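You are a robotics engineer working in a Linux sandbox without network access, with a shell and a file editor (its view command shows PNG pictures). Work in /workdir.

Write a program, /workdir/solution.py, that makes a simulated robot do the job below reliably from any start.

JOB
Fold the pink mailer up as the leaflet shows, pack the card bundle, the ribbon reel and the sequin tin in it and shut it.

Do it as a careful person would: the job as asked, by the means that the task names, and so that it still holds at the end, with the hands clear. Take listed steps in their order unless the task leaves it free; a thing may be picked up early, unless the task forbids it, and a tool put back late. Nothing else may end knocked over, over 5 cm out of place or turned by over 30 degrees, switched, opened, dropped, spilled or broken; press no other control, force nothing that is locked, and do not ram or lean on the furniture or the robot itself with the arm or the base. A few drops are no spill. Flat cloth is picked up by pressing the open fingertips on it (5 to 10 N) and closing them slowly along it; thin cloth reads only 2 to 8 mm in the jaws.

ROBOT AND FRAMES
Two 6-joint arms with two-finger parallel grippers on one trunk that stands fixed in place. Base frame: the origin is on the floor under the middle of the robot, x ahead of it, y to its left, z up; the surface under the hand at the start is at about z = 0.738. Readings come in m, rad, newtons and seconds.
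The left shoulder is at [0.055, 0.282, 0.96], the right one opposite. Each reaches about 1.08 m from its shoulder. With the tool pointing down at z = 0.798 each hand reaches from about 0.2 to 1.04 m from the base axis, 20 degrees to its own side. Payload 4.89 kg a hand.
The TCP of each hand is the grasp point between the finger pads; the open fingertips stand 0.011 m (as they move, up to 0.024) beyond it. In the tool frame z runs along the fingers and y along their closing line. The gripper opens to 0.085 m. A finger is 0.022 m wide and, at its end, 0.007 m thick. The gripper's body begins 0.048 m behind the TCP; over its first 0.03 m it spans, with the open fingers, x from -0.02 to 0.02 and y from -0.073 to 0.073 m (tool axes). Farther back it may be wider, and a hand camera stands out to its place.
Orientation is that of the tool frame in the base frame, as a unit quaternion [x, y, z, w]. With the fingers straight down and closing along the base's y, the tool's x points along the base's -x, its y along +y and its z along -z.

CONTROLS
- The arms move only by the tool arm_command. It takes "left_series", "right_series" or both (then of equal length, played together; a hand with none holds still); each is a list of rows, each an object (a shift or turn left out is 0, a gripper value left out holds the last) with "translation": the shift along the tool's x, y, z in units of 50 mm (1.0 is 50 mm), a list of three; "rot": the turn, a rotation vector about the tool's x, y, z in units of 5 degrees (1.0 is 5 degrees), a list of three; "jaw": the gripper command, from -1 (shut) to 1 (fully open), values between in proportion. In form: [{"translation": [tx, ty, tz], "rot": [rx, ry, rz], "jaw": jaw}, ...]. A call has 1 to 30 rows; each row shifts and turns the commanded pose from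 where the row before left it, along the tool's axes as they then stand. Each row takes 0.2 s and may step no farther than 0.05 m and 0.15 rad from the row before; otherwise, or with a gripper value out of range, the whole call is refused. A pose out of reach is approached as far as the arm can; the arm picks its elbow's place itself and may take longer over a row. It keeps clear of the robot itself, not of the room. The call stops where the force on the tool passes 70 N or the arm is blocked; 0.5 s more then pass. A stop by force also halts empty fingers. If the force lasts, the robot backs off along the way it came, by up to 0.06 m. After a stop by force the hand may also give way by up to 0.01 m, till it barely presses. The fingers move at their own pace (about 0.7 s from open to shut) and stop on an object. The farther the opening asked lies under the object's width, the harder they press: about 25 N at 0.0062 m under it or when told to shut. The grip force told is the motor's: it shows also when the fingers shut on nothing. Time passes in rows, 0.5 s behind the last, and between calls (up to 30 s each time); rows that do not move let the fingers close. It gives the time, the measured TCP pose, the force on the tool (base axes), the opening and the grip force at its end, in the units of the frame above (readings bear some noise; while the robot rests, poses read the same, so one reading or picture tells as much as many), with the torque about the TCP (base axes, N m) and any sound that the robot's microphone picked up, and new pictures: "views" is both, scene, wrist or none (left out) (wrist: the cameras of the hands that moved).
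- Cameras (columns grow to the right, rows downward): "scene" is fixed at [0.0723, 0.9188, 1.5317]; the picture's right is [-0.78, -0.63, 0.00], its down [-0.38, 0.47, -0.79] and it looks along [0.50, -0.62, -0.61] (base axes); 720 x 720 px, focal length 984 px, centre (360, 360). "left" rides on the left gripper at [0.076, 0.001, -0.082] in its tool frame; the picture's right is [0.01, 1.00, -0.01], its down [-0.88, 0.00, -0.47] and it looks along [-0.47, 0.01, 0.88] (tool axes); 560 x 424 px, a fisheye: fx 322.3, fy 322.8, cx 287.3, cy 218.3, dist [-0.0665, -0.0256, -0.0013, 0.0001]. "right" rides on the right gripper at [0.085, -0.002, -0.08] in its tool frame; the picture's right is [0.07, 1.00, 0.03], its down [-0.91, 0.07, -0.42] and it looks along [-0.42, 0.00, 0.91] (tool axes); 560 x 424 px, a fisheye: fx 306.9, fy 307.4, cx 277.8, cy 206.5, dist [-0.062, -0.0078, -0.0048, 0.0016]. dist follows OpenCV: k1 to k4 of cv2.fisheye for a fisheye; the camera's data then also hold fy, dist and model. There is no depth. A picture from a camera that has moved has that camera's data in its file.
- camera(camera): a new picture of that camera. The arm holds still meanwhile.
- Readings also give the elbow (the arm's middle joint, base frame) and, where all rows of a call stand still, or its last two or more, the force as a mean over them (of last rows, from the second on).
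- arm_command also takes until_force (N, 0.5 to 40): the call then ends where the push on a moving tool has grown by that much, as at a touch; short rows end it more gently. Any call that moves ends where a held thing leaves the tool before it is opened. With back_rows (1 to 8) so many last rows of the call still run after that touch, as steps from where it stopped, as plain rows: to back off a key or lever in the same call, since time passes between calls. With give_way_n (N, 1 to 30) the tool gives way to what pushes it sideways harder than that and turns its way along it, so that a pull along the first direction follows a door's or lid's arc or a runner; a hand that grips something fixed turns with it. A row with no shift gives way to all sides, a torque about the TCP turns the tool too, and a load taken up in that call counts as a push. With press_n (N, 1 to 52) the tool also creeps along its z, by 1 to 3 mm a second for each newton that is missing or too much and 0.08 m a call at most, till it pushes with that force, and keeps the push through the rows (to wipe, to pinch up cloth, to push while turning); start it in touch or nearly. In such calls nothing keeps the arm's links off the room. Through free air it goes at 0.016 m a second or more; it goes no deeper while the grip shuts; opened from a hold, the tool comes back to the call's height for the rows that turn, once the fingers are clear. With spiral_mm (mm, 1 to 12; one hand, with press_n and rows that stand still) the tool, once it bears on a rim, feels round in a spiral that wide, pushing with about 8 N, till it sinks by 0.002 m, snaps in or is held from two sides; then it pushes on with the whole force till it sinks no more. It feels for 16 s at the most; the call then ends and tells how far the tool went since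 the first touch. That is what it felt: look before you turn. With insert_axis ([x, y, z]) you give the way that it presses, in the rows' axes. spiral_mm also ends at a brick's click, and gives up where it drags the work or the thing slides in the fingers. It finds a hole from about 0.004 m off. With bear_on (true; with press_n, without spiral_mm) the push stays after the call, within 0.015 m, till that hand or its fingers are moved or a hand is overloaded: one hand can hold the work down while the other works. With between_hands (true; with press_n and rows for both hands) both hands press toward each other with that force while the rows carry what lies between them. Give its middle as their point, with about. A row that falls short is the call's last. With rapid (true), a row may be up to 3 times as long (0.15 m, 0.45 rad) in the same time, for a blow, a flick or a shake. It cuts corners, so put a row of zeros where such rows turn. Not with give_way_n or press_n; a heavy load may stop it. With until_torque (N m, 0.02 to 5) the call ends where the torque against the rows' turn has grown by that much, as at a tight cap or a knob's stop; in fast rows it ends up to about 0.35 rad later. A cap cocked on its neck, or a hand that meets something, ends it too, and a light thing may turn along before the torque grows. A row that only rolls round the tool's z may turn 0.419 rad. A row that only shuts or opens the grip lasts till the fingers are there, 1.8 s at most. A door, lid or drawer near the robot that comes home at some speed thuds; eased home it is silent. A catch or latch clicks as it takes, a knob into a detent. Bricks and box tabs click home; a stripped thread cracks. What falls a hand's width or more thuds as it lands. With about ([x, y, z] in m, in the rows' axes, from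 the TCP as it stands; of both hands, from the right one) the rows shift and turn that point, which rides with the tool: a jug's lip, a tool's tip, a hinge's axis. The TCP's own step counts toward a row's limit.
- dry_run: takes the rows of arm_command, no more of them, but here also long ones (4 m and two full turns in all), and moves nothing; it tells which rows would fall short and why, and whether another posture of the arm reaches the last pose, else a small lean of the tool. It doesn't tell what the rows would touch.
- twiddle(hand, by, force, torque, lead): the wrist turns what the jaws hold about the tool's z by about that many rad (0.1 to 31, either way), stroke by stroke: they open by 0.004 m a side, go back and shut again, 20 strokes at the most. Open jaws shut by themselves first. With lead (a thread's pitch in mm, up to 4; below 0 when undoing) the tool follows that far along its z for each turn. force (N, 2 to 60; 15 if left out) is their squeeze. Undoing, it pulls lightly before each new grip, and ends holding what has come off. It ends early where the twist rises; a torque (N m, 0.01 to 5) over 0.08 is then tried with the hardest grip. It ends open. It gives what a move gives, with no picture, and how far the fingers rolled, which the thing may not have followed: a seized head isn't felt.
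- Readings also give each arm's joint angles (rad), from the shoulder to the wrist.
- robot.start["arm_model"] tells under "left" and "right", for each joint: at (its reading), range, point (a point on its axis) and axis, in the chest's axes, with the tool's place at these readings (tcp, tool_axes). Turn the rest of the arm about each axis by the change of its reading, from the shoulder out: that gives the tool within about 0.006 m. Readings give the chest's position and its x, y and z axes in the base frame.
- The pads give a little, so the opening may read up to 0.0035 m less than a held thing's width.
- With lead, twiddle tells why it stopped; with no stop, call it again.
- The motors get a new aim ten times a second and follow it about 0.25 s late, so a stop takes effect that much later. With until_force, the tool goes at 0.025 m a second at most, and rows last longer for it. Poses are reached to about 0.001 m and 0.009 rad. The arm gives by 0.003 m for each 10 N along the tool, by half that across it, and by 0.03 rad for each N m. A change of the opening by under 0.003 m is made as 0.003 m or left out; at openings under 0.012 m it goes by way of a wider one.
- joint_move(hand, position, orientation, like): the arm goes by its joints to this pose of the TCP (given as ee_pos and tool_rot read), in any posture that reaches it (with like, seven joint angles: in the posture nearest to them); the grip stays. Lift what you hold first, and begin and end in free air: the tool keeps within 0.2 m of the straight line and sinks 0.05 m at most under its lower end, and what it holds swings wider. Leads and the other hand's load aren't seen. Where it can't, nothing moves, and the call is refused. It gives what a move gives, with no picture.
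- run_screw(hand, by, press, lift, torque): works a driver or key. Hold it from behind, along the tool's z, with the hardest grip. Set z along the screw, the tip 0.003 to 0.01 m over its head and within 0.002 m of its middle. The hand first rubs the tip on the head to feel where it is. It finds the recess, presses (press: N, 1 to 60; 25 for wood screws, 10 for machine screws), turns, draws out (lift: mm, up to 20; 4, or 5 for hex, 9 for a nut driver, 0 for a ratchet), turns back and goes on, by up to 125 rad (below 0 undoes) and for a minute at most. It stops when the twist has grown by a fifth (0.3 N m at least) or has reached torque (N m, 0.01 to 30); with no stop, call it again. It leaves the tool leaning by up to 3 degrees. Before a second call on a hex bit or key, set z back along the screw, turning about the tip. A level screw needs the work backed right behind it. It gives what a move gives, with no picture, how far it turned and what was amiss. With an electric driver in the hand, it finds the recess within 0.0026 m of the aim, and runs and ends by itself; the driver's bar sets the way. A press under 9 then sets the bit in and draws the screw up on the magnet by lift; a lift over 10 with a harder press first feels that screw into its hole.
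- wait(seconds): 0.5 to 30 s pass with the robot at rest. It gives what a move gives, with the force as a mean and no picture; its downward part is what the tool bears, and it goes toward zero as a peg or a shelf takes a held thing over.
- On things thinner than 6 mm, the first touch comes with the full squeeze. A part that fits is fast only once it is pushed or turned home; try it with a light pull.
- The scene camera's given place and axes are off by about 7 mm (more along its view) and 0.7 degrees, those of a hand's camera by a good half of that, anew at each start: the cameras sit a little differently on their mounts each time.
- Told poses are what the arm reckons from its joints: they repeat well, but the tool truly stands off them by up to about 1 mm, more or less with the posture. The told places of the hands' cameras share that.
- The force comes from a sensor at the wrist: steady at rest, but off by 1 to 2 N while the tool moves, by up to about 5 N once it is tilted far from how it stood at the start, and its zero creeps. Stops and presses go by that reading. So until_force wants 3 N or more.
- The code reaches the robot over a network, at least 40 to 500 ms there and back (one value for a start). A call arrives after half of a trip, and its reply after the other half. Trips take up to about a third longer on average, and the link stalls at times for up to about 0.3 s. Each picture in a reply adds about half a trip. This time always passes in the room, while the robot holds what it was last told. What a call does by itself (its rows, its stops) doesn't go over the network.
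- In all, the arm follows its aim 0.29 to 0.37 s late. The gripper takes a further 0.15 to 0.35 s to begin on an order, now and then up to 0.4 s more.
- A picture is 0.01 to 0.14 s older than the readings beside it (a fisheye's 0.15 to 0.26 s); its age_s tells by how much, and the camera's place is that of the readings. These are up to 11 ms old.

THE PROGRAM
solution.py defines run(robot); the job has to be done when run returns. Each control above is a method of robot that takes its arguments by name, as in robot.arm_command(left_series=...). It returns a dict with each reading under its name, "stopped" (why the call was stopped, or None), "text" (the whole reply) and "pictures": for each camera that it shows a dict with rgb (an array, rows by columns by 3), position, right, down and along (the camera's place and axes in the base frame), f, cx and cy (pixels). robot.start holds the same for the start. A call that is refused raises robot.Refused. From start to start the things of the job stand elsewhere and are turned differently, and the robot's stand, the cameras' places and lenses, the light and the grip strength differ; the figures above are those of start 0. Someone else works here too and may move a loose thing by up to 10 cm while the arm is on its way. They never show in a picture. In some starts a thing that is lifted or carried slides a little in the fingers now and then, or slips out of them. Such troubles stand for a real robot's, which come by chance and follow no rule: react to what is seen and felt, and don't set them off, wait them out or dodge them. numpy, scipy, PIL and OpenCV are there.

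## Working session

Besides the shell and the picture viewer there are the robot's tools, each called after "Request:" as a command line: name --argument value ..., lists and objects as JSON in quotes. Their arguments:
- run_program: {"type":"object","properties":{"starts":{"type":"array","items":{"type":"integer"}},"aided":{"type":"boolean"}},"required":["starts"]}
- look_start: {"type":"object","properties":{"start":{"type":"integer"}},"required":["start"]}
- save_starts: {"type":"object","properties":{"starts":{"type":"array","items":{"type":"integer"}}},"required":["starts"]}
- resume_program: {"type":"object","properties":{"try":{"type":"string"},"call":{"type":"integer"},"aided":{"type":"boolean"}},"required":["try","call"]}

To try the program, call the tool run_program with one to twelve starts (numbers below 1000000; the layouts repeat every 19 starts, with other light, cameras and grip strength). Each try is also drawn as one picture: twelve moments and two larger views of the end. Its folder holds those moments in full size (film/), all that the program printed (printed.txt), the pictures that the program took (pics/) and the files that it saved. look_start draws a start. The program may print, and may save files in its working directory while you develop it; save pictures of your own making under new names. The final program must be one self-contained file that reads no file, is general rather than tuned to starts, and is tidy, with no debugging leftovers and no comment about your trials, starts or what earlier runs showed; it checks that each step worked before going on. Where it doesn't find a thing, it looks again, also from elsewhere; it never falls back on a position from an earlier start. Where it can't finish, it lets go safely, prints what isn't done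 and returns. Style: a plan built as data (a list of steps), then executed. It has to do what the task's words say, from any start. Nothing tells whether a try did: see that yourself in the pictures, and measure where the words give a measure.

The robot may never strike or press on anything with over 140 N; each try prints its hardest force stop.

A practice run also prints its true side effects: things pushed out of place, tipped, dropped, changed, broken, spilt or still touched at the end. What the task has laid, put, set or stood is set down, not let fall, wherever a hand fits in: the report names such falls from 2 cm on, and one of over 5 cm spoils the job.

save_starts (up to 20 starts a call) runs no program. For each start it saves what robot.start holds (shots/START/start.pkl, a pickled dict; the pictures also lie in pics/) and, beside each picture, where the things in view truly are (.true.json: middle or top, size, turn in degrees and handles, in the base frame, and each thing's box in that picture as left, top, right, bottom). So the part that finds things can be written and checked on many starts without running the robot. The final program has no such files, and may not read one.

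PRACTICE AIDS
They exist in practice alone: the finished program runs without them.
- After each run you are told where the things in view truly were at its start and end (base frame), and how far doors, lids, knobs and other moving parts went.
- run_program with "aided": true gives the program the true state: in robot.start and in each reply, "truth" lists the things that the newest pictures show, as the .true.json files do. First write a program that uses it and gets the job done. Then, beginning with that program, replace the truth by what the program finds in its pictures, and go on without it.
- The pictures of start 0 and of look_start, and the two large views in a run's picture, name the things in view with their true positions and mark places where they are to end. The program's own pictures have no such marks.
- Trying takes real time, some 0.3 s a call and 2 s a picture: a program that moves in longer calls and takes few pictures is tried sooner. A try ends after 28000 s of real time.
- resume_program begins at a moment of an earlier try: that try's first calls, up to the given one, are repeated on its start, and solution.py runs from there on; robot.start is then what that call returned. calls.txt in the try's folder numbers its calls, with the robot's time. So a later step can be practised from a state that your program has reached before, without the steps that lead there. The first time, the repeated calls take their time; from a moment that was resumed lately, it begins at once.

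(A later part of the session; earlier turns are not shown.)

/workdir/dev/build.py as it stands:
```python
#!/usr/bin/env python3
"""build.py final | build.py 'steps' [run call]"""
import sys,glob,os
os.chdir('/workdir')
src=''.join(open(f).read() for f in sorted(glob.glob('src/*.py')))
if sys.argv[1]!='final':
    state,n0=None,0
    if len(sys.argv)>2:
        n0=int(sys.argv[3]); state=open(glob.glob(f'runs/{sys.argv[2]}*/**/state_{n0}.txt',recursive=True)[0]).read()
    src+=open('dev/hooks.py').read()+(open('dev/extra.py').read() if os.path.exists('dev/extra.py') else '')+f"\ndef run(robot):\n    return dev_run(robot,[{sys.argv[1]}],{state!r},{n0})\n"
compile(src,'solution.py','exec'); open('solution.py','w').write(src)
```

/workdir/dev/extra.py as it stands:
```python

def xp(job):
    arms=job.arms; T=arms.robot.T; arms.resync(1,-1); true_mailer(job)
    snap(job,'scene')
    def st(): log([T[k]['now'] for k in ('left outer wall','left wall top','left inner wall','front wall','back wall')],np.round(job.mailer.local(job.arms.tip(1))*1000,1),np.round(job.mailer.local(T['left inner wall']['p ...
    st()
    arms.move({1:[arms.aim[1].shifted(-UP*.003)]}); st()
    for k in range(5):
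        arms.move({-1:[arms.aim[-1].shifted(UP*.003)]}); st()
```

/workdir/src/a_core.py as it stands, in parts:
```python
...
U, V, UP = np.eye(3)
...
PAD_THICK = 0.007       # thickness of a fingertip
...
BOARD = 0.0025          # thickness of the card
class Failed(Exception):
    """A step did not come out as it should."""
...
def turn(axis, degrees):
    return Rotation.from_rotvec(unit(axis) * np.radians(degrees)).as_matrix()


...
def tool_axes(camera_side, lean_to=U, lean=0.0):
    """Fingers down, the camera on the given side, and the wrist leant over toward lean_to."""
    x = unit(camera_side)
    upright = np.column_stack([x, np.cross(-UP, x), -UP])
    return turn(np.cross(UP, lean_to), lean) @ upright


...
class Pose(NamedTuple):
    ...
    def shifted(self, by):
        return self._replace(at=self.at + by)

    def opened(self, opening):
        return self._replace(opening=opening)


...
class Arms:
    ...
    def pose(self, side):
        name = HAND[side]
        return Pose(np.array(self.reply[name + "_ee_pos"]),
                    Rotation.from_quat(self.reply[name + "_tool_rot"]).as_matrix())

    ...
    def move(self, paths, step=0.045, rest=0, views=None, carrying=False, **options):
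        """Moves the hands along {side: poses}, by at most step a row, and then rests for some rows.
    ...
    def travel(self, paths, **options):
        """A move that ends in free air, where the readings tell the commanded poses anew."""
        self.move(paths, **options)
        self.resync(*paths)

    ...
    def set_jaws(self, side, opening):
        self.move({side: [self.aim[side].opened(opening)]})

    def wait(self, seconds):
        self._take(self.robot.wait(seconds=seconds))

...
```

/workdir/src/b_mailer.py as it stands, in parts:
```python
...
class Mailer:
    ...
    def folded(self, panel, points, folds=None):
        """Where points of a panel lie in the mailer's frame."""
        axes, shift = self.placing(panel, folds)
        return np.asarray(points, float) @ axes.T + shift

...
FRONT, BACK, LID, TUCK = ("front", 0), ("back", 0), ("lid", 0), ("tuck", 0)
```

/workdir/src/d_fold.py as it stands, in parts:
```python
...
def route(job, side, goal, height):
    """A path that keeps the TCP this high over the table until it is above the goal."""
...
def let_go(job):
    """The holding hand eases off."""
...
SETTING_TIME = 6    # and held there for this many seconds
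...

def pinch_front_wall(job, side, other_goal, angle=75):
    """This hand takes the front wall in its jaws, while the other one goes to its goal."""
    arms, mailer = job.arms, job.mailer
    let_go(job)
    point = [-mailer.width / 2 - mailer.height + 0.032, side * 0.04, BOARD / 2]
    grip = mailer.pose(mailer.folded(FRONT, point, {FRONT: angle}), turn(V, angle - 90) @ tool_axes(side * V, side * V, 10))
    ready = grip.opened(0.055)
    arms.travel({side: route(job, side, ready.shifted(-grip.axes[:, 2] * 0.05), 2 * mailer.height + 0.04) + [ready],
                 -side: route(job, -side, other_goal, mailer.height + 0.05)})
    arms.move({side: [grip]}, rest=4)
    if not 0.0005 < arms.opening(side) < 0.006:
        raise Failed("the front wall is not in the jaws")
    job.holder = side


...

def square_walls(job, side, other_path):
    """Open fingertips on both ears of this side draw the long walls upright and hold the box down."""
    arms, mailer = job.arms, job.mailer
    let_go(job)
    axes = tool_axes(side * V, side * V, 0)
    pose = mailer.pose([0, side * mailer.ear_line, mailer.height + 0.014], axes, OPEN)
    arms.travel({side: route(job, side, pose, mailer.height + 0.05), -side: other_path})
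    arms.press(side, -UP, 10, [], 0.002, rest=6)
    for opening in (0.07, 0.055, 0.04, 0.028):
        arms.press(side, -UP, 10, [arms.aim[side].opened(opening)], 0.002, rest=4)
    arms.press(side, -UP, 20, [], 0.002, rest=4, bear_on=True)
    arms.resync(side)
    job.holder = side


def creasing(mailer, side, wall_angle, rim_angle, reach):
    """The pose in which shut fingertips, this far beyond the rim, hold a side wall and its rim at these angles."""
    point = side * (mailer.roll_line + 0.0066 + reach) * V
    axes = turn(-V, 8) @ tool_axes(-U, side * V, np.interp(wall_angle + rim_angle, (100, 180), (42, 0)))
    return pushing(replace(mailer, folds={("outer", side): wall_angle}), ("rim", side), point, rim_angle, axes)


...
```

```bash
cd /workdir && dev/l
```

```text
/workdir/runs/028_start0
== xp () t=267 real=0 call=92 F=74 B=64 lid=-7 Lfe=90 Lbe=90 Lo=90 Lt=69 Li=31 Lw=-2 Rfe=93 Rbe=89 Ro=49 Rt=1 Ri=1 Rw=11 |box(2,-0,0) y-0 t0
93 snap:1 B=92 |box(0,0,1) y0 t0 taken
[90.0, 69.0, 30.8, 74.4, 91.6] [ 3.8 75.8 65.4] [ 0. 95. 66.]
94 xp:5 l F(0,1,8); [r F(-2,-0,20)] Li=40
[89.9, 69.8, 39.6, 74.4, 91.4] [ 3.7 75.4 61.9] [ 0. 95. 66.]
95 xp:7 [l F(1,1,8)] r F(-2,-0,14) e(-0,-0,-3) o32.6; Lt=70
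[89.8, 70.4, 40.9, 74.4, 91.4] [ 3.7 75.4 61.2] [ 0. 95. 66.]
96 xp:7 r F(1,2,9) e(-0,-0,-5) o31.6; Li=41
[89.7, 71.0, 41.1, 74.4, 91.4] [ 3.7 75.4 61. ] [ 0. 95. 66.]
97 xp:7 r F(-1,1,5) e(-2,-1,-7) o30.9; Lt=72
[89.6, 71.9, 41.0, 74.4, 91.3] [ 3.4 75.1 60.9] [ 0. 95. 66.]
98 xp:7 r F(-0,1,4) e(-2,-1,-8) o29.9; B=89 lid=-4 Lt=78 Li=36 Rw=17
[89.6, 78.2, 36.3, 74.4, 89.3] [ 3.4 74.9 59.8] [ 0. 95. 65.]
99 xp:7 r F(-0,0,3) e(-2,-1,-9) o29.6; F=87 B=87 Rw=20
[89.7, 78.7, 36.0, 86.9, 87.3] [ 3.3 74.8 59.7] [ 0. 95. 65.]
== end t=274 real=11 call=99 F=87 B=87 lid=-4 Lfe=90 Lbe=90 Lo=90 Lt=79 Li=36 Lw=-2 Rfe=92 Rbe=88 Ro=49 Rt=1 Ri=1 Rw=20 |box(0,0,1) y0 t0
```

```bash
cd /workdir && rm dev/extra.py; python3 - <<'E'
p='src/d_fold.py'; s=open(p).read()
a=s.index('def creasing')
s=s[:a]+'''ROLL_REACH = 0.042      # how far beyond the rim a finger bears on the inner wall


def rolling(mailer, side, angle):
    """The pose in which the inner one of two open fingers has a side wall rolled in by this angle in all."""
    folds = {("outer", side): min(angle, 90), ("rim", side): np.clip(angle - 90, 0, 75),
             ("inner", side): max(angle - 165, 0)}
    back_of_finger = PAD_THICK * (angle <= 180)
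    point = side * (mailer.roll_line + 0.0066 + ROLL_REACH + back_of_finger) * V
    touch = mailer.folded(("inner", side), point, folds)
    opening = ROLL_REACH - 0.009 if angle <= 180 else mailer.length / 2 + 0.007 - side * touch[1]
    axes = turn(-V, 8) @ tool_axes(-U, side * V, max(0, 90 - angle) / 2)
    return mailer.pose(touch + side * axes[:, 1] * (back_of_finger + opening / 2) + UP * 0.0015, axes, opening)


def roll_side_wall(job, side):
    arms, mailer = job.arms, job.mailer
    approach = route(job, side, rolling(mailer, side, 30), mailer.height + 0.1)
    if ("inner", -side) in mailer.folds:
        let_go(job)
        grip = mailer.pose([0, -side * mailer.ear_line, mailer.height - 0.03], tool_axes(-U, -U, 8))
        arms.travel({side: approach, -side: route(job, -side, grip.opened(0.03), mailer.height + 0.05)})
        arms.move({-side: [grip]}, rest=3)
        job.holder = -side
    else:
        square_walls(job, -side, approach)
    arms.move({side: [rolling(mailer, side, angle) for angle in range(50, 171, 20)]}, step=0.01)
    arms.move({side: [rolling(mailer, side, 172).shifted(-UP * 0.009)]}, step=0.002)
    arms.wait(SETTING_TIME / 2)
    arms.move({side: [rolling(mailer, side, 170)] * 2 + [rolling(mailer, side, 181).shifted(UP * 0.008)] * 4}, step=0.006)
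    for angles in ((190, 205), (220, 235), (250, 262)):
        arms.move({side: [rolling(mailer, side, angle) for angle in angles]}, step=0.005)
    grip = mailer.pose([0, side * mailer.ear_line, mailer.height - ROLL_REACH + 0.004], tool_axes(-U, -U, 8))
    arms.move({side: [grip]}, rest=4)
    for depth in (3,6,9): arms.move({side: [grip.shifted(-UP * 0.001*depth)]}, step=0.002)
    let_go(job)
    for depth in (12,15): arms.move({side: [grip.shifted(-UP * 0.001*depth)]}, step=0.002)
    arms.move({side: [grip.shifted(-UP * 0.006)]}, step=0.002)
    arms.set_jaws(side, 0.03)
    arms.travel({side: [arms.aim[side].shifted(UP * (ROLL_REACH + 0.03))]})
    if not arms.clicks: raise Failed("no click")
    mailer.folds.update({("outer", side): 90, ("rim", side): 90, ("inner", side): 90})
'''
open(p,'w').write(s)
E
dev/build.py '(roll_side_wall,1),(snap,),(true_mailer,),(roll_side_wall,-1),(let_go,)' 024 80
```

```text
(no output)
```

Request:
resume_program --try "024_start0" --call 80 --aided true

```text
start 0: the program ran to its end; ended at 293 s after 27 calls; force stops 0; side effects: hm mailer left side is still touched; hm mailer left inner is still touched; picture: runs/029_start0/film.png
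truly, at the start (base frame, m): pink mailer middle [0.604, 0.19, 0.739], turned -88.0 degrees; card bundle middle [0.778, -0.031, 0.751], turned 53.0 degrees; pink mailer inside top [0.609, 0.19, 0.741], turned -88.0 degrees; ribbon reel middle [0.815, -0.127, 0.751], turned 34.0 degrees; sequin tin middle [0.805, -0.198, 0.752], turned -122.0 degrees; pink mailer left front ear middle [0.506, 0.313, 0.739], turned to -0.0 degrees (shut 90.0, open 0.0); pink mailer left outer wall middle [0.599, 0.323, 0.739], turned to 0.0 degrees (shut 90.0, open 0.0); pink mailer front wall middle [0.509, 0.186, 0.739], turned to 0.0 degrees (shut 90.0, open 0.0); pink mailer left wall top middle [0.598, 0.358, 0.739], turned to 0.0 degrees (shut 90.0, open 0.0); pink mailer left inner wall middle [0.597, 0.392, 0.739], turned to 0.0 degrees (shut 90.0, open 0.0); pink mailer left back ear middle [0.694, 0.32, 0.739], turned to 0.0 degrees (shut 90.0, open 0.0); pink mailer back wall middle [0.7, 0.193, 0.739], turned to -0.0 degrees (shut 90.0, open 0.0); pink mailer right front ear middle [0.514, 0.06, 0.739], turned to -0.0 degrees (shut 90.0, open 0.0); pink mailer right outer wall middle [0.609, 0.056, 0.739], turned to 0.0 degrees (shut 90.0, open 0.0); mug middle [0.685, -0.416, 0.789], turned -142.0 degrees; pink mailer left lid wing middle [0.789, 0.31, 0.739], turned to 0.0 degrees (shut 90.0, open 0.0)
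truly, at the end (base frame, m): pink mailer middle [0.603, 0.211, 0.773], turned -87.0 degrees; card bundle middle [0.778, -0.031, 0.751], turned 53.0 degrees; pink mailer inside top [0.607, 0.211, 0.774], turned -87.0 degrees; ribbon reel middle [0.815, -0.127, 0.751], turned 34.0 degrees; pink mailer left wall top middle [0.599, 0.285, 0.868], turned to 45.4 degrees (shut 90.0, open 0.0); pink mailer left inner wall middle [0.599, 0.275, 0.84], turned to 103.2 degrees (shut 90.0, open 0.0); pink mailer left outer wall middle [0.598, 0.298, 0.837], turned to 87.7 degrees (shut 90.0, open 0.0); pink mailer left front ear middle [0.56, 0.291, 0.836], turned to 89.2 degrees (shut 90.0, open 0.0); pink mailer left back ear middle [0.637, 0.295, 0.836], turned to 89.2 degrees (shut 90.0, open 0.0); pink mailer right lid wing middle [0.68, 0.067, 0.854], turned to 20.0 degrees (shut 90.0, open 0.0); pink mailer right wall top middle [0.61, 0.057, 0.772], turned to 1.2 degrees (shut 90.0, open 0.0); pink mailer right back ear middle [0.647, 0.107, 0.77], turned to 85.8 degrees (shut 90.0, open 0.0); pink mailer right inner wall middle [0.612, 0.029, 0.79], turned to 1.3 degrees (shut 90.0, open 0.0); pink mailer right front ear middle [0.569, 0.106, 0.771], turned to 92.6 degrees (shut 90.0, open 0.0); pink mailer right outer wall middle [0.609, 0.087, 0.755], turned to 49.2 degrees (shut 90.0, open 0.0); pink mailer left lid wing middle [0.678, 0.281, 0.928], turned to -1.4 degrees (shut 90.0, open 0.0)
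truly, parts that move: pink mailer left front ear turns from 90 (shut) to 0 (open) degrees: -0 at the start, -0 to 90 on the way, 89.2 at the end; pink mailer left outer wall turns from 90 (shut) to 0 (open) degrees: 0 at the start, 0 to 90.5 on the way, 87.7 at the end; pink mailer front wall turns from 90 (shut) to 0 (open) degrees: 0 at the start, 0 to 92.1 on the way, 84.8 at the end; pink mailer left wall top turns from 90 (shut) to 0 (open) degrees: 0 at the start, 0 to 61 on the way, 45.4 at the end; pink mailer left inner wall turns from 90 (shut) to 0 (open) degrees: 0 at the start, 0 to 125.9 on the way, 103.2 at the end; pink mailer left back ear turns from 90 (shut) to 0 (open) degrees: 0 at the start, 0 to 90 on the way, 89.2 at the end; pink mailer back wall turns from 90 (shut) to 0 (open) degrees: -0 at the start, -0 to 92.1 on the way, 84.8 at the end; pink mailer right front ear turns from 90 (shut) to 0 (open) degrees: -0 at the start, -0 to 93.5 on the way, 92.6 at the end
```

```bash
cd /workdir && dev/l
```

```text
/workdir/runs/029_start0
== roll_side_wall (1,) t=217 real=0 call=80 F=74 B=64 lid=4 Lfe=88 Lbe=88 Lo=51 Lt=1 Li=1 Rfe=93 Rbe=86 Ro=50 Rt=1 Ri=1 Rw=30 |box(0,0,1) y-0 t0
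81 let_go:5 r o40.1; 
82 let_go:6 r o40.1; 
83 square_walls:6 l F(2,-1,1) o32.6; r o85.3; 
84 square_walls:7 r F(-1,0,6) e(1,1,-13) o87.0; F=77 B=68
85 square_walls:9 r F(-2,-0,9) e(1,1,-18) o72.8; F=92 B=83 Rw=15
86 square_walls:9 r F(-2,-0,11) e(1,1,-17) o58.1; B=86 lid=-0
87 square_walls:9 r F(-1,-1,9) e(1,1,-18) o42.5; B=88 lid=-3 Rw=12
88 square_walls:9 r F(-1,1,10) e(1,1,-19) o30.3; B=90 Rbe=88
89 square_walls:10 r F(-3,-0,17) e(1,2,-22) o32.0; B=92 lid=-8 Rw=10
90 roll_side_wa:11 l F(-1,1,2) o33.3; [r F(-2,1,19) d(1,-0,-2)] Lfe=90 Lbe=90 Lo=90 Lt=31 Li=52 Lw=-4
91 roll_side_wa:12 l F(-2,1,10) e(0,-1,3) o34.0; [r F(-3,-1,22)] Lt=37 Li=59
92 roll_side_wa:13 l F(-2,-0,8) e(0,-1,2) o33.7; r F(1,2,19) e(1,-0,-2) o34.0; Lt=41 Lw=-2
93 roll_side_wa:14 l o56.1; Lt=34 Li=52
94 roll_side_wa:16 l F(-0,-1,3) o52.4; Lt=39 Li=76
95 roll_side_wa:16 l F(1,-2,3) o38.8; Lt=41 Li=101
96 roll_side_wa:16 l F(-1,-2,1) o21.1; Li=126
97 roll_side_wa:18 l F(0,2,1) o9.5; Lt=54
98 roll_side_wa:19 l F(-0,5,6) e(0,1,3) o9.2; Lt=57 Li=122
99 roll_side_wa:19 l F(-1,4,14) e(0,1,6) o9.2; [r F(-2,1,20)] 
100 roll_side_wa:19 l F(-4,5,21) e(0,1,8) o9.2; Lt=59 Li=121
101 let_go:6 r F(-2,-0,-0) e(-1,-2,-12) o28.9; Rw=14 |box(2,-1,0) y1 t0 LEFT-TOOL
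102 let_go:6 r o28.9; Rw=16
103 roll_side_wa:21 l F(-5,2,28) e(1,1,11) o9.2; 
104 roll_side_wa:21 l F(-4,2,29) e(1,1,11) o9.2; Lt=61 Li=119
105 roll_side_wa:22 l F(0,1,7) e(1,1,2) o9.2; 
106 roll_side_wa:23 l e(1,1,2) o30.3; F=85 B=85 Lt=48 Li=107 Rbe=86 Rw=20 |box(1,9,0) y-0 t0
107 roll_side_wa:24 l o30.9; lid=-1 Lo=88 Lt=45 Li=103 |box(-1,22,34) y-1 t19
FAILED Failed('no click')
== end t=293 real=102 call=107 F=85 B=85 lid=-1 Lfe=89 Lbe=89 Lo=88 Lt=45 Li=103 Lw=-1 Rfe=93 Rbe=86 Ro=49 Rt=1 Ri=1 Rw=20 |box(-1,22,34) y-1 t19
```

```bash
cd /workdir
python3 - <<'E'
p='src/d_fold.py'; s=open(p).read()
s=s.replace('''def pinch_front_wall(job, side, other_goal, angle=75):''','''def front_grip(mailer, side, angle):
    """The pose of a hand that has the front wall in its jaws at this angle."""
    point = [-mailer.width / 2 - mailer.height + 0.032, side * 0.04, BOARD / 2]
    return mailer.pose(mailer.folded(FRONT, point, {FRONT: angle}), turn(V, angle - 90) @ tool_axes(side * V, side * V, 10))


def pinch_front_wall(job, side, other_goal, angle=75):''')
s=s.replace('''    point = [-mailer.width / 2 - mailer.height + 0.032, side * 0.04, BOARD / 2]
    grip = mailer.pose(mailer.folded(FRONT, point, {FRONT: angle}), turn(V, angle - 90) @ tool_axes(side * V, side * V, 10))
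''','''    grip = front_grip(mailer, side, angle)
''')
s=s.replace("def square_walls(job, side, other_path):","def square_walls(job, side):").replace("arms.travel({side: route(job, side, pose, mailer.height + 0.05), -side: other_path})","arms.travel({side: route(job, side, pose, mailer.height + 0.05)})")
a=s.index('def roll_side_wall')
s=s[:a]+'''def roll_side_wall(job, side):
    arms, mailer = job.arms, job.mailer
    approach = route(job, side, rolling(mailer, side, 30), mailer.height + 0.1)
    first = ("inner", -side) not in mailer.folds
    if first:
        arms.travel({side: approach})
        arms.move({-side: [front_grip(mailer, -side, 89)]}, step=0.004)
    else:
        let_go(job)
        grip = mailer.pose([0, -side * mailer.ear_line, mailer.height - 0.03], tool_axes(-U, -U, 8))
        arms.travel({side: approach, -side: route(job, -side, grip.opened(0.03), mailer.height + 0.05)})
        arms.move({-side: [grip]}, rest=3)
        job.holder = -side
    arms.move({side: [rolling(mailer, side, angle) for angle in range(50, 171, 20)]}, step=0.01)
    flat = arms.aim[side]
    arms.move({side: [rolling(mailer, side, 172).shifted(-UP * 0.011)]}, step=0.002)
    if first:
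        square_walls(job, -side)
    arms.wait(SETTING_TIME / 2)
    arms.move({side: [flat] * 2 + [rolling(mailer, side, 181).shifted(UP * 0.008)] * 4}, step=0.006)
    clicks = arms.clicks
    for angles in ((190, 205), (220, 235), (250, 262)):
        arms.move({side: [rolling(mailer, side, angle) for angle in angles]}, step=0.005)
    grip = mailer.pose([0, side * mailer.ear_line, mailer.height - ROLL_REACH + 0.004], tool_axes(-U, -U, 8))
    arms.move({side: [grip]}, rest=4)
    for depth in (3,6,9,12,0):
        if arms.clicks == clicks or not depth: arms.move({side: [grip.shifted(-UP * 0.001*depth)]}, step=0.002)
    if arms.clicks == clicks: raise Failed("no click")
    arms.set_jaws(side, 0.03)
    arms.travel({side: [arms.aim[side].shifted(UP * (ROLL_REACH + 0.03))]})
    mailer.folds.update({("outer", side): 90, ("rim", side): 90, ("inner", side): 90})
'''
open(p,'w').write(s)
E
dev/build.py '(roll_side_wall,1),(snap,),(true_mailer,),(roll_side_wall,-1),(let_go,)' 024 80
```

```text
(no output)
```

Request:
resume_program --try "024_start0" --call 80 --aided true

```text
start 0: the program ran to its end; ended at 283 s after 26 calls; force stops 0; side effects: hm mailer left side is still touched; hm mailer left inner is still touched; hm mailer right front ear is still touched; hm mailer right dust is still touched; hm mailer right back ear is still touched; picture: runs/030_start0/film.png
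truly, at the start (base frame, m): pink mailer middle [0.604, 0.19, 0.739], turned -88.0 degrees; card bundle middle [0.778, -0.031, 0.751], turned 53.0 degrees; pink mailer inside top [0.609, 0.19, 0.741], turned -88.0 degrees; ribbon reel middle [0.815, -0.127, 0.751], turned 34.0 degrees; sequin tin middle [0.805, -0.198, 0.752], turned -122.0 degrees; pink mailer left front ear middle [0.506, 0.313, 0.739], turned to -0.0 degrees (shut 90.0, open 0.0); pink mailer left outer wall middle [0.599, 0.323, 0.739], turned to 0.0 degrees (shut 90.0, open 0.0); pink mailer front wall middle [0.509, 0.186, 0.739], turned to 0.0 degrees (shut 90.0, open 0.0); pink mailer left wall top middle [0.598, 0.358, 0.739], turned to 0.0 degrees (shut 90.0, open 0.0); pink mailer left inner wall middle [0.597, 0.392, 0.739], turned to 0.0 degrees (shut 90.0, open 0.0); pink mailer left back ear middle [0.694, 0.32, 0.739], turned to 0.0 degrees (shut 90.0, open 0.0); pink mailer back wall middle [0.7, 0.193, 0.739], turned to -0.0 degrees (shut 90.0, open 0.0); pink mailer right front ear middle [0.514, 0.06, 0.739], turned to -0.0 degrees (shut 90.0, open 0.0); pink mailer right outer wall middle [0.609, 0.056, 0.739], turned to 0.0 degrees (shut 90.0, open 0.0); mug middle [0.685, -0.416, 0.789], turned -142.0 degrees; pink mailer left lid wing middle [0.789, 0.31, 0.739], turned to 0.0 degrees (shut 90.0, open 0.0)
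truly, at the end (base frame, m): pink mailer middle [0.607, 0.188, 0.739], turned -86.0 degrees; card bundle middle [0.778, -0.031, 0.751], turned 53.0 degrees; pink mailer inside top [0.612, 0.189, 0.741], turned -86.0 degrees; pink mailer left inner wall middle [0.601, 0.284, 0.774], turned to 119.3 degrees (shut 90.0, open 0.0); pink mailer left outer wall middle [0.601, 0.29, 0.771], turned to 90.4 degrees (shut 90.0, open 0.0); pink mailer left wall top middle [0.601, 0.286, 0.804], turned to 60.3 degrees (shut 90.0, open 0.0); pink mailer left front ear middle [0.566, 0.284, 0.768], turned to 89.9 degrees (shut 90.0, open 0.0); pink mailer left back ear middle [0.636, 0.289, 0.768], turned to 90.0 degrees (shut 90.0, open 0.0); pink mailer right front ear middle [0.579, 0.089, 0.768], turned to 93.1 degrees (shut 90.0, open 0.0); pink mailer right back ear middle [0.649, 0.091, 0.768], turned to 88.1 degrees (shut 90.0, open 0.0); pink mailer right outer wall middle [0.616, 0.065, 0.762], turned to 45.5 degrees (shut 90.0, open 0.0); pink mailer right wall top middle [0.617, 0.04, 0.786], turned to 1.3 degrees (shut 90.0, open 0.0); pink mailer right inner wall middle [0.619, 0.018, 0.812], turned to 1.3 degrees (shut 90.0, open 0.0); pink mailer right lid wing middle [0.679, 0.08, 0.864], turned to 13.0 degrees (shut 90.0, open 0.0); pink mailer left lid wing middle [0.669, 0.306, 0.864], turned to -0.8 degrees (shut 90.0, open 0.0); pink mailer front wall middle [0.544, 0.184, 0.77], turned to 91.4 degrees (shut 90.0, open 0.0)
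truly, parts that move: pink mailer left front ear turns from 90 (shut) to 0 (open) degrees: -0 at the start, -0 to 90.2 on the way, 89.9 at the end; pink mailer left outer wall turns from 90 (shut) to 0 (open) degrees: 0 at the start, 0 to 90.5 on the way, 90.4 at the end; pink mailer front wall turns from 90 (shut) to 0 (open) degrees: 0 at the start, 0 to 92.1 on the way, 91.4 at the end; pink mailer left wall top turns from 90 (shut) to 0 (open) degrees: 0 at the start, 0 to 60.3 on the way, 60.3 at the end; pink mailer left inner wall turns from 90 (shut) to 0 (open) degrees: 0 at the start, 0 to 121.9 on the way, 119.3 at the end; pink mailer left back ear turns from 90 (shut) to 0 (open) degrees: 0 at the start, 0 to 97.6 on the way, 90 at the end; pink mailer back wall turns from 90 (shut) to 0 (open) degrees: -0 at the start, -0 to 64.4 on the way, 64.4 at the end; pink mailer right front ear turns from 90 (shut) to 0 (open) degrees: -0 at the start, -0 to 93.4 on the way, 93.1 at the end
```

```bash
cd /workdir && dev/l
```

```text
/workdir/runs/030_start0
== roll_side_wall (1,) t=217 real=0 call=80 F=74 B=64 lid=4 Lfe=88 Lbe=88 Lo=51 Lt=1 Li=1 Rfe=93 Rbe=86 Ro=50 Rt=1 Ri=1 Rw=30 |box(0,0,1) y-0 t0
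81 roll_side_wa:5 l o32.6; 
82 roll_side_wa:6 r o2.7; F=88
83 roll_side_wa:13 l F(-0,1,3) o33.3; Lfe=90 Lbe=98 Lo=90 Lt=44 Li=37
84 roll_side_wa:15 l F(-4,2,16) e(-0,-0,6) o34.3; Lt=41 Li=50
85 let_go:5 [l F(-3,2,16)] r o40.1; 
86 let_go:6 r o40.1; 
87 square_walls:6 r o85.3;  LEFT-TOOL
88 square_walls:6 r o85.3; 
89 square_walls:7 r F(-1,-0,4) e(1,1,-15) o86.0; Lbe=96 Li=49
90 square_walls:9 r F(-6,-1,10) e(-0,0,-13) o72.1; F=92 Lbe=93
91 square_walls:9 r F(-5,0,10) e(-0,0,-10) o56.4; Lbe=90 Rw=28
92 square_walls:9 r F(-1,0,9) e(2,1,-12) o41.1; lid=0 Lt=43 Rw=20
93 square_walls:9 r F(-2,-1,2) e(1,1,-12) o28.6; lid=2 LEFT-TOOL
94 square_walls:9 r F(-2,-0,8) e(1,1,-13) o28.9; lid=-0 Li=47
95 square_walls:10 r F(-2,0,14) e(1,2,-18) o30.9; lid=-6 Ro=46 Rw=14
96 roll_side_wa:18 l o33.3; r F(-2,2,17) e(-0,-0,-6) o32.3; lid=-8 Rbe=88 Rw=12
97 roll_side_wa:19 l o56.1; [r F(-5,1,19) d(-0,0,-1)] Lt=40 Li=45
98 roll_side_wa:22 l F(0,-1,2) o52.7; [r F(-6,0,22)] Lt=48 Li=67 |box(2,-0,0) y-0 t0
99 roll_side_wa:22 l F(1,-2,2) o38.4; [r F(-4,1,19)] Li=95
100 roll_side_wa:22 l F(-1,-3,1) o20.7; Li=120
101 roll_side_wa:24 l o9.2; Lt=58 Li=122
102 roll_side_wa:26 l F(-2,2,7) e(-0,0,2) o9.2; 
103 roll_side_wa:26 l F(-4,3,14) e(-0,0,5) o9.2; 
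104 roll_side_wa:26 l F(-5,3,21) e(-0,0,8) o9.2; Lt=60 Li=120
105 roll_side_wa:26 l F(-8,4,28) e(-0,0,11) o9.2; [r F(-2,2,19)] 
106 roll_side_wa:26 l F(2,-0,-0) o9.2; 
FAILED Failed('no click')
== end t=283 real=101 call=106 F=91 B=64 lid=-8 Lfe=90 Lbe=90 Lo=90 Lt=60 Li=119 Rfe=93 Rbe=88 Ro=46 Rt=1 Ri=1 Rw=13 |box(1,-1,0) y-0 t0
```

```bash
cd /workdir && wc -l src/* dev/*.py && cat src/a_core.py src/b_mailer.py
```

```text
  233 src/a_core.py
  100 src/b_mailer.py
  326 src/d_fold.py
   38 dev/base0.py
   83 dev/base1.py
   11 dev/build.py
   17 dev/cam.py
   12 dev/e1.py
   25 dev/geo.py
   81 dev/hooks.py
   13 dev/m.py
   72 dev/mock.py
 1011 total
"""Folds a roll-end mailer from its flat blank, packs three gifts in it and shuts it."""
import re
from dataclasses import dataclass, field, replace
from typing import NamedTuple, Optional

import cv2
import numpy as np
from scipy import ndimage
from scipy.optimize import least_squares
from scipy.spatial.transform import Rotation

# Lengths are in metres, forces in newtons and angles in degrees.
# The mailer's frame lies on the table under the middle of its floor: U points
# from the front wall to the back wall and V to the left. A side is +1 (left) or -1.
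U, V, UP = np.eye(3)
LEFT, RIGHT = 1, -1
HAND = {LEFT: "left", RIGHT: "right"}

OPEN = 0.085            # widest opening of the jaws
PAD_HALF = 0.011        # half the width of a finger
PAD_THICK = 0.007       # thickness of a fingertip
HEEL = 0.032            # how far a finger's linkage stands out behind its pad
BOARD = 0.0025          # thickness of the card


class Failed(Exception):
    """A step did not come out as it should."""


# ---------------------------------------------------------------- geometry

def unit(vector):
    vector = np.asarray(vector, float)
    return vector / np.linalg.norm(vector)


def turn(axis, degrees):
    return Rotation.from_rotvec(unit(axis) * np.radians(degrees)).as_matrix()


def heading(vector):
    return float(np.degrees(np.arctan2(vector[1], vector[0])))


def toward(degrees):
    return turn(UP, degrees) @ U


def wrapped(degrees, period=360.0):
    return (degrees + period / 2) % period - period / 2


def tool_axes(camera_side, lean_to=U, lean=0.0):
    """Fingers down, the camera on the given side, and the wrist leant over toward lean_to."""
    x = unit(camera_side)
    upright = np.column_stack([x, np.cross(-UP, x), -UP])
    return turn(np.cross(UP, lean_to), lean) @ upright


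def tip_length(opening):
    """How far the fingertips stand beyond the TCP at this opening."""
    return np.sqrt(0.0575 ** 2 - (opening / 2 - 0.0056) ** 2) - 0.0331


class Pose(NamedTuple):
    """A place and axes of the TCP in the base frame, and the opening asked (None keeps it)."""
    at: np.ndarray
    axes: np.ndarray
    opening: Optional[float] = None

    def shifted(self, by):
        return self._replace(at=self.at + by)

    def opened(self, opening):
        return self._replace(opening=opening)


def tip_pose(point, axes, opening=0.0):
    """The pose that has the middle between the fingertips at this point."""
    return Pose(np.asarray(point, float) - axes[:, 2] * tip_length(opening), axes, opening)


# -------------------------------------------------------------------- arms

class Arms:
    """Plays paths of poses as rows of arm_command, and keeps track of the commanded poses."""

    WRIST, LINK, OFFSET = 0.242, 0.100, 0.133    # TCP to wrist, wrist link, sideways offset
    FOLDED, STRETCHED = 0.20, 0.805              # usable distances from shoulder to forearm's end
    GIVE = 0.0004                                # how far the fingertips give sideways for each newton

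    def __init__(self, robot):
        self.robot = robot
        self.reply = robot.start
        self.clicks = 0
        self.aim = {side: self.pose(side) for side in HAND}
        chest = np.array(robot.start["chest position"])
        self.base = {side: chest + robot.start["arm_model"][name]["point"][0] for side, name in HAND.items()}

    def pose(self, side):
        name = HAND[side]
        return Pose(np.array(self.reply[name + "_ee_pos"]),
                    Rotation.from_quat(self.reply[name + "_tool_rot"]).as_matrix())

    def force(self, side):
        return np.array(self.reply[HAND[side] + "_ft_force"])

    def opening(self, side):
        return self.reply[HAND[side] + "_opening"]

    def tip(self, side):
        pose = self.pose(side)
        return pose.at + pose.axes[:, 2] * tip_length(self.opening(side))

    def homeward(self, side, point):
        """The level direction from a point to this arm's base."""
        return unit((self.base[side] - point) * [1, 1, 0])

    def limbs(self, side, pose):
        """The wrist's middle and the forearm's end when the hand is at this pose."""
        wrist = pose.at - self.WRIST * pose.axes[:, 2]
        out = wrist - self.base[side]
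        swing = np.degrees(np.arcsin(min(1.0, self.OFFSET / np.hypot(*out[:2]))))
        across = toward(heading(out) + side * swing + 90)
        return wrist, wrist + side * self.OFFSET * across - self.LINK * unit(np.cross(pose.axes[:, 2], across))

    def slack(self, side, poses):
        """How much reach is to spare at the worst of these poses; below 0 it is out of reach."""
        spans = [np.linalg.norm(self.limbs(side, pose)[1] - self.base[side]) for pose in poses]
        return min(self.STRETCHED - max(spans), min(spans) - self.FOLDED)

    def resync(self, *sides):
        for side in sides:
            self.aim[side] = self.pose(side)

    def _steps(self, paths, step):
        """Cuts paths into one pose a row. The hands reach the poses of the same number together."""
        steps = {side: [self.aim[side]] for side in paths}
        for index in range(max(map(len, paths.values()))):
            legs = {side: (steps[side][-1], path[min(index, len(path) - 1)]) for side, path in paths.items()}
            twists = {side: Rotation.from_matrix(start.axes.T @ goal.axes).as_rotvec()
                      for side, (start, goal) in legs.items()}
            count = int(np.ceil(max(1, *(np.linalg.norm(twist) / 0.145 for twist in twists.values()),
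                                    *(np.linalg.norm(goal.at - start.at) / step for start, goal in legs.values()))))
            for side, (start, goal) in legs.items():
                for share in np.arange(1, count + 1) / count:
                    axes = start.axes @ Rotation.from_rotvec(share * twists[side]).as_matrix()
                    steps[side].append(Pose(start.at + share * (goal.at - start.at), axes, goal.opening))
        return {side: poses[1:] for side, poses in steps.items()}

    def _row(self, side, goal):
        at, axes, _ = self.aim[side]
        row = {"translation": (axes.T @ (goal.at - at) / 0.05).tolist(),
               "rot": (Rotation.from_matrix(axes.T @ goal.axes).as_rotvec(degrees=True) / 5).tolist()}
        if goal.opening is not None:
            row["jaw"] = float(np.clip(2 * goal.opening / OPEN - 1, -1, 1))
        self.aim[side] = goal.opened(None)
        return row

    def _take(self, reply):
        self.reply = reply
        self.clicks += reply["text"].count("click")

    def move(self, paths, step=0.045, rest=0, views=None, carrying=False, **options):
        """Moves the hands along {side: poses}, by at most step a row, and then rests for some rows.

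        Gives True if until_force ended the move.
        """
        steps = {side: poses + (poses or [self.aim[side]])[-1:] * rest
                 for side, poses in self._steps(paths, step).items()}
        total = max(map(len, steps.values()))
        for first in range(0, total, 30):
            series = {HAND[side] + "_series": [self._row(side, pose) for pose in poses[first:first + 30]]
                      for side, poses in steps.items()}
            if views and first + 30 >= total:
                series["views"] = views
            self._take(self.robot.arm_command(**series, **options))
            stopped = self.reply["stopped"]
            if not stopped:
                continue
            self.resync(*HAND)
            if "until_force" in options and "as much as was asked" in stopped:
                return True
            if carrying or "left the tool" not in stopped:
                raise Failed(stopped)
            # Card that only lay against both fingers has come off them: go on.
            done = first + int(re.search(r"row (\d+)", stopped + " row 1").group(1)) - 1
            remaining = {side: poses[min(done, total - 1):] for side, poses in steps.items()}
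            return self.move(remaining, step * 1.01, 0, views, **options)
        return False

    def travel(self, paths, **options):
        """A move that ends in free air, where the readings tell the commanded poses anew."""
        self.move(paths, **options)
        self.resync(*paths)

    def feel(self, side, shift, force, step=0.002):
        """Moves a hand straight until it touches; gives whether it did."""
        return self.move({side: [self.aim[side].shifted(shift)]}, step=step, until_force=force)

    def press(self, side, way, force, path, step, **options):
        """Plays a path while the hand keeps up a push in the given direction."""
        self.move({side: path}, step=step, press_n=force, insert_axis=(self.aim[side].axes.T @ way).tolist(), **options)

    def bear_down(self, side, force):
        """Presses a hand straight down from just over the work, and leaves it pressing."""
        idle, path = self.force(side), []
        for _ in range(4):
            self.press(side, -UP, force, path, 0.002, rest=4, bear_on=True)
            self.resync(side)
            felt = self.force(side) - idle
            if felt[2] > 0.7 * force and np.hypot(*felt[:2]) < 0.1 * force:
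                return
            path = [self.aim[side].shifted(felt * [1, 1, 0] * self.GIVE)]
        if felt[2] < 0.7 * force:
            raise Failed("the holding hand found nothing to press on")

    def set_jaws(self, side, opening):
        self.move({side: [self.aim[side].opened(opening)]})

    def wait(self, seconds):
        self._take(self.robot.wait(seconds=seconds))

    def swing(self, side, start, goal):
        """Poses from start to goal that roll the wrist the way round that its joint allows."""
        def roll(pose):
            return wrapped(heading(pose.axes[:, 0]) - heading(self.homeward(side, pose.at)))

        if abs(roll(start) - roll(goal)) < 130:
            return [goal]
        middle = (start.at + goal.at) / 2
        camera_side = turn(UP, (roll(start) + roll(goal)) / 2) @ self.homeward(side, middle)
        return [Pose(middle, tool_axes(camera_side), goal.opening), goal]


# ------------------------------------------------------------------ mailer

@dataclass
class Mailer:
    """The mailer as rigid panels on hinges. A point is named by where it lies in the flat blank."""
    origin: np.ndarray      # on the table, under the middle of the floor
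    yaw: float
    length: float           # of the floor, along V
    width: float            # of the floor, along U
    height: float
    folds: dict = field(default_factory=dict)    # {panel: angle of its crease}

    @property
    def axes(self):
        return turn(UP, self.yaw)

    @property
    def ear_line(self):
        return self.length / 2 - 0.0032

    @property
    def ear_length(self):
        return 0.45 * self.width

    @property
    def roll_line(self):
        return self.length / 2 + self.height - 0.0005

    @property
    def side_end(self):
        return self.roll_line + 0.0066 + self.height - 0.0015

    @property
    def lid_line(self):
        return self.width / 2 + self.height - 0.0005

    @property
    def tuck_line(self):
        return self.lid_line + self.width - 0.003

    @property
    def tuck_length(self):
        return 0.88 * self.height

    @property
    def wing_line(self):
        return self.length / 2 - 0.0108

    @property
    def wing_depth(self):
        return 0.74 * self.height

    def hinge(self, panel):
        """A panel's parent, a point of its crease and the way it runs from there. A panel is (kind, side)."""
        kind, side = panel
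        return {
            "front": (None, -self.width / 2 * U, -U),
            "back": (None, self.width / 2 * U, U),
            "lid": (BACK, self.lid_line * U, U),
            "tuck": (LID, self.tuck_line * U, U),
            "wing": (LID, side * self.wing_line * V, side * V),
            "front ear": (FRONT, side * self.ear_line * V, side * V),
            "back ear": (BACK, side * self.ear_line * V, side * V),
            "outer": (None, side * self.length / 2 * V, side * V),
            "rim": (("outer", side), side * self.roll_line * V, side * V),
            "inner": (("rim", side), side * (self.roll_line + 0.0066) * V, side * V),
        }[kind]

    def placing(self, panel, folds=None):
        """The turn and shift that take a panel from the flat blank to where these folds put it."""
        folds = {**self.folds, **(folds or {})}
        axes, shift = np.eye(3), np.zeros(3)
        while panel is not None:
            parent, point, outward = self.hinge(panel)
            if folds.get(panel):
                pivot = point + UP * BOARD / 2
                fold = turn(np.cross(outward, UP), folds[panel])
                axes, shift = fold @ axes, fold @ (shift - pivot) + pivot
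            panel = parent
        return axes, shift

    def folded(self, panel, points, folds=None):
        """Where points of a panel lie in the mailer's frame."""
        axes, shift = self.placing(panel, folds)
        return np.asarray(points, float) @ axes.T + shift

    def world(self, points):
        return self.origin + np.asarray(points, float) @ self.axes.T

    def local(self, points):
        return (np.asarray(points, float) - self.origin) @ self.axes

    def pose(self, point, axes, opening=0.0):
        """As tip_pose, for a point and axes in the mailer's frame."""
        return tip_pose(self.world(point), self.axes @ axes, opening)


FRONT, BACK, LID, TUCK = ("front", 0), ("back", 0), ("lid", 0), ("tuck", 0)
```

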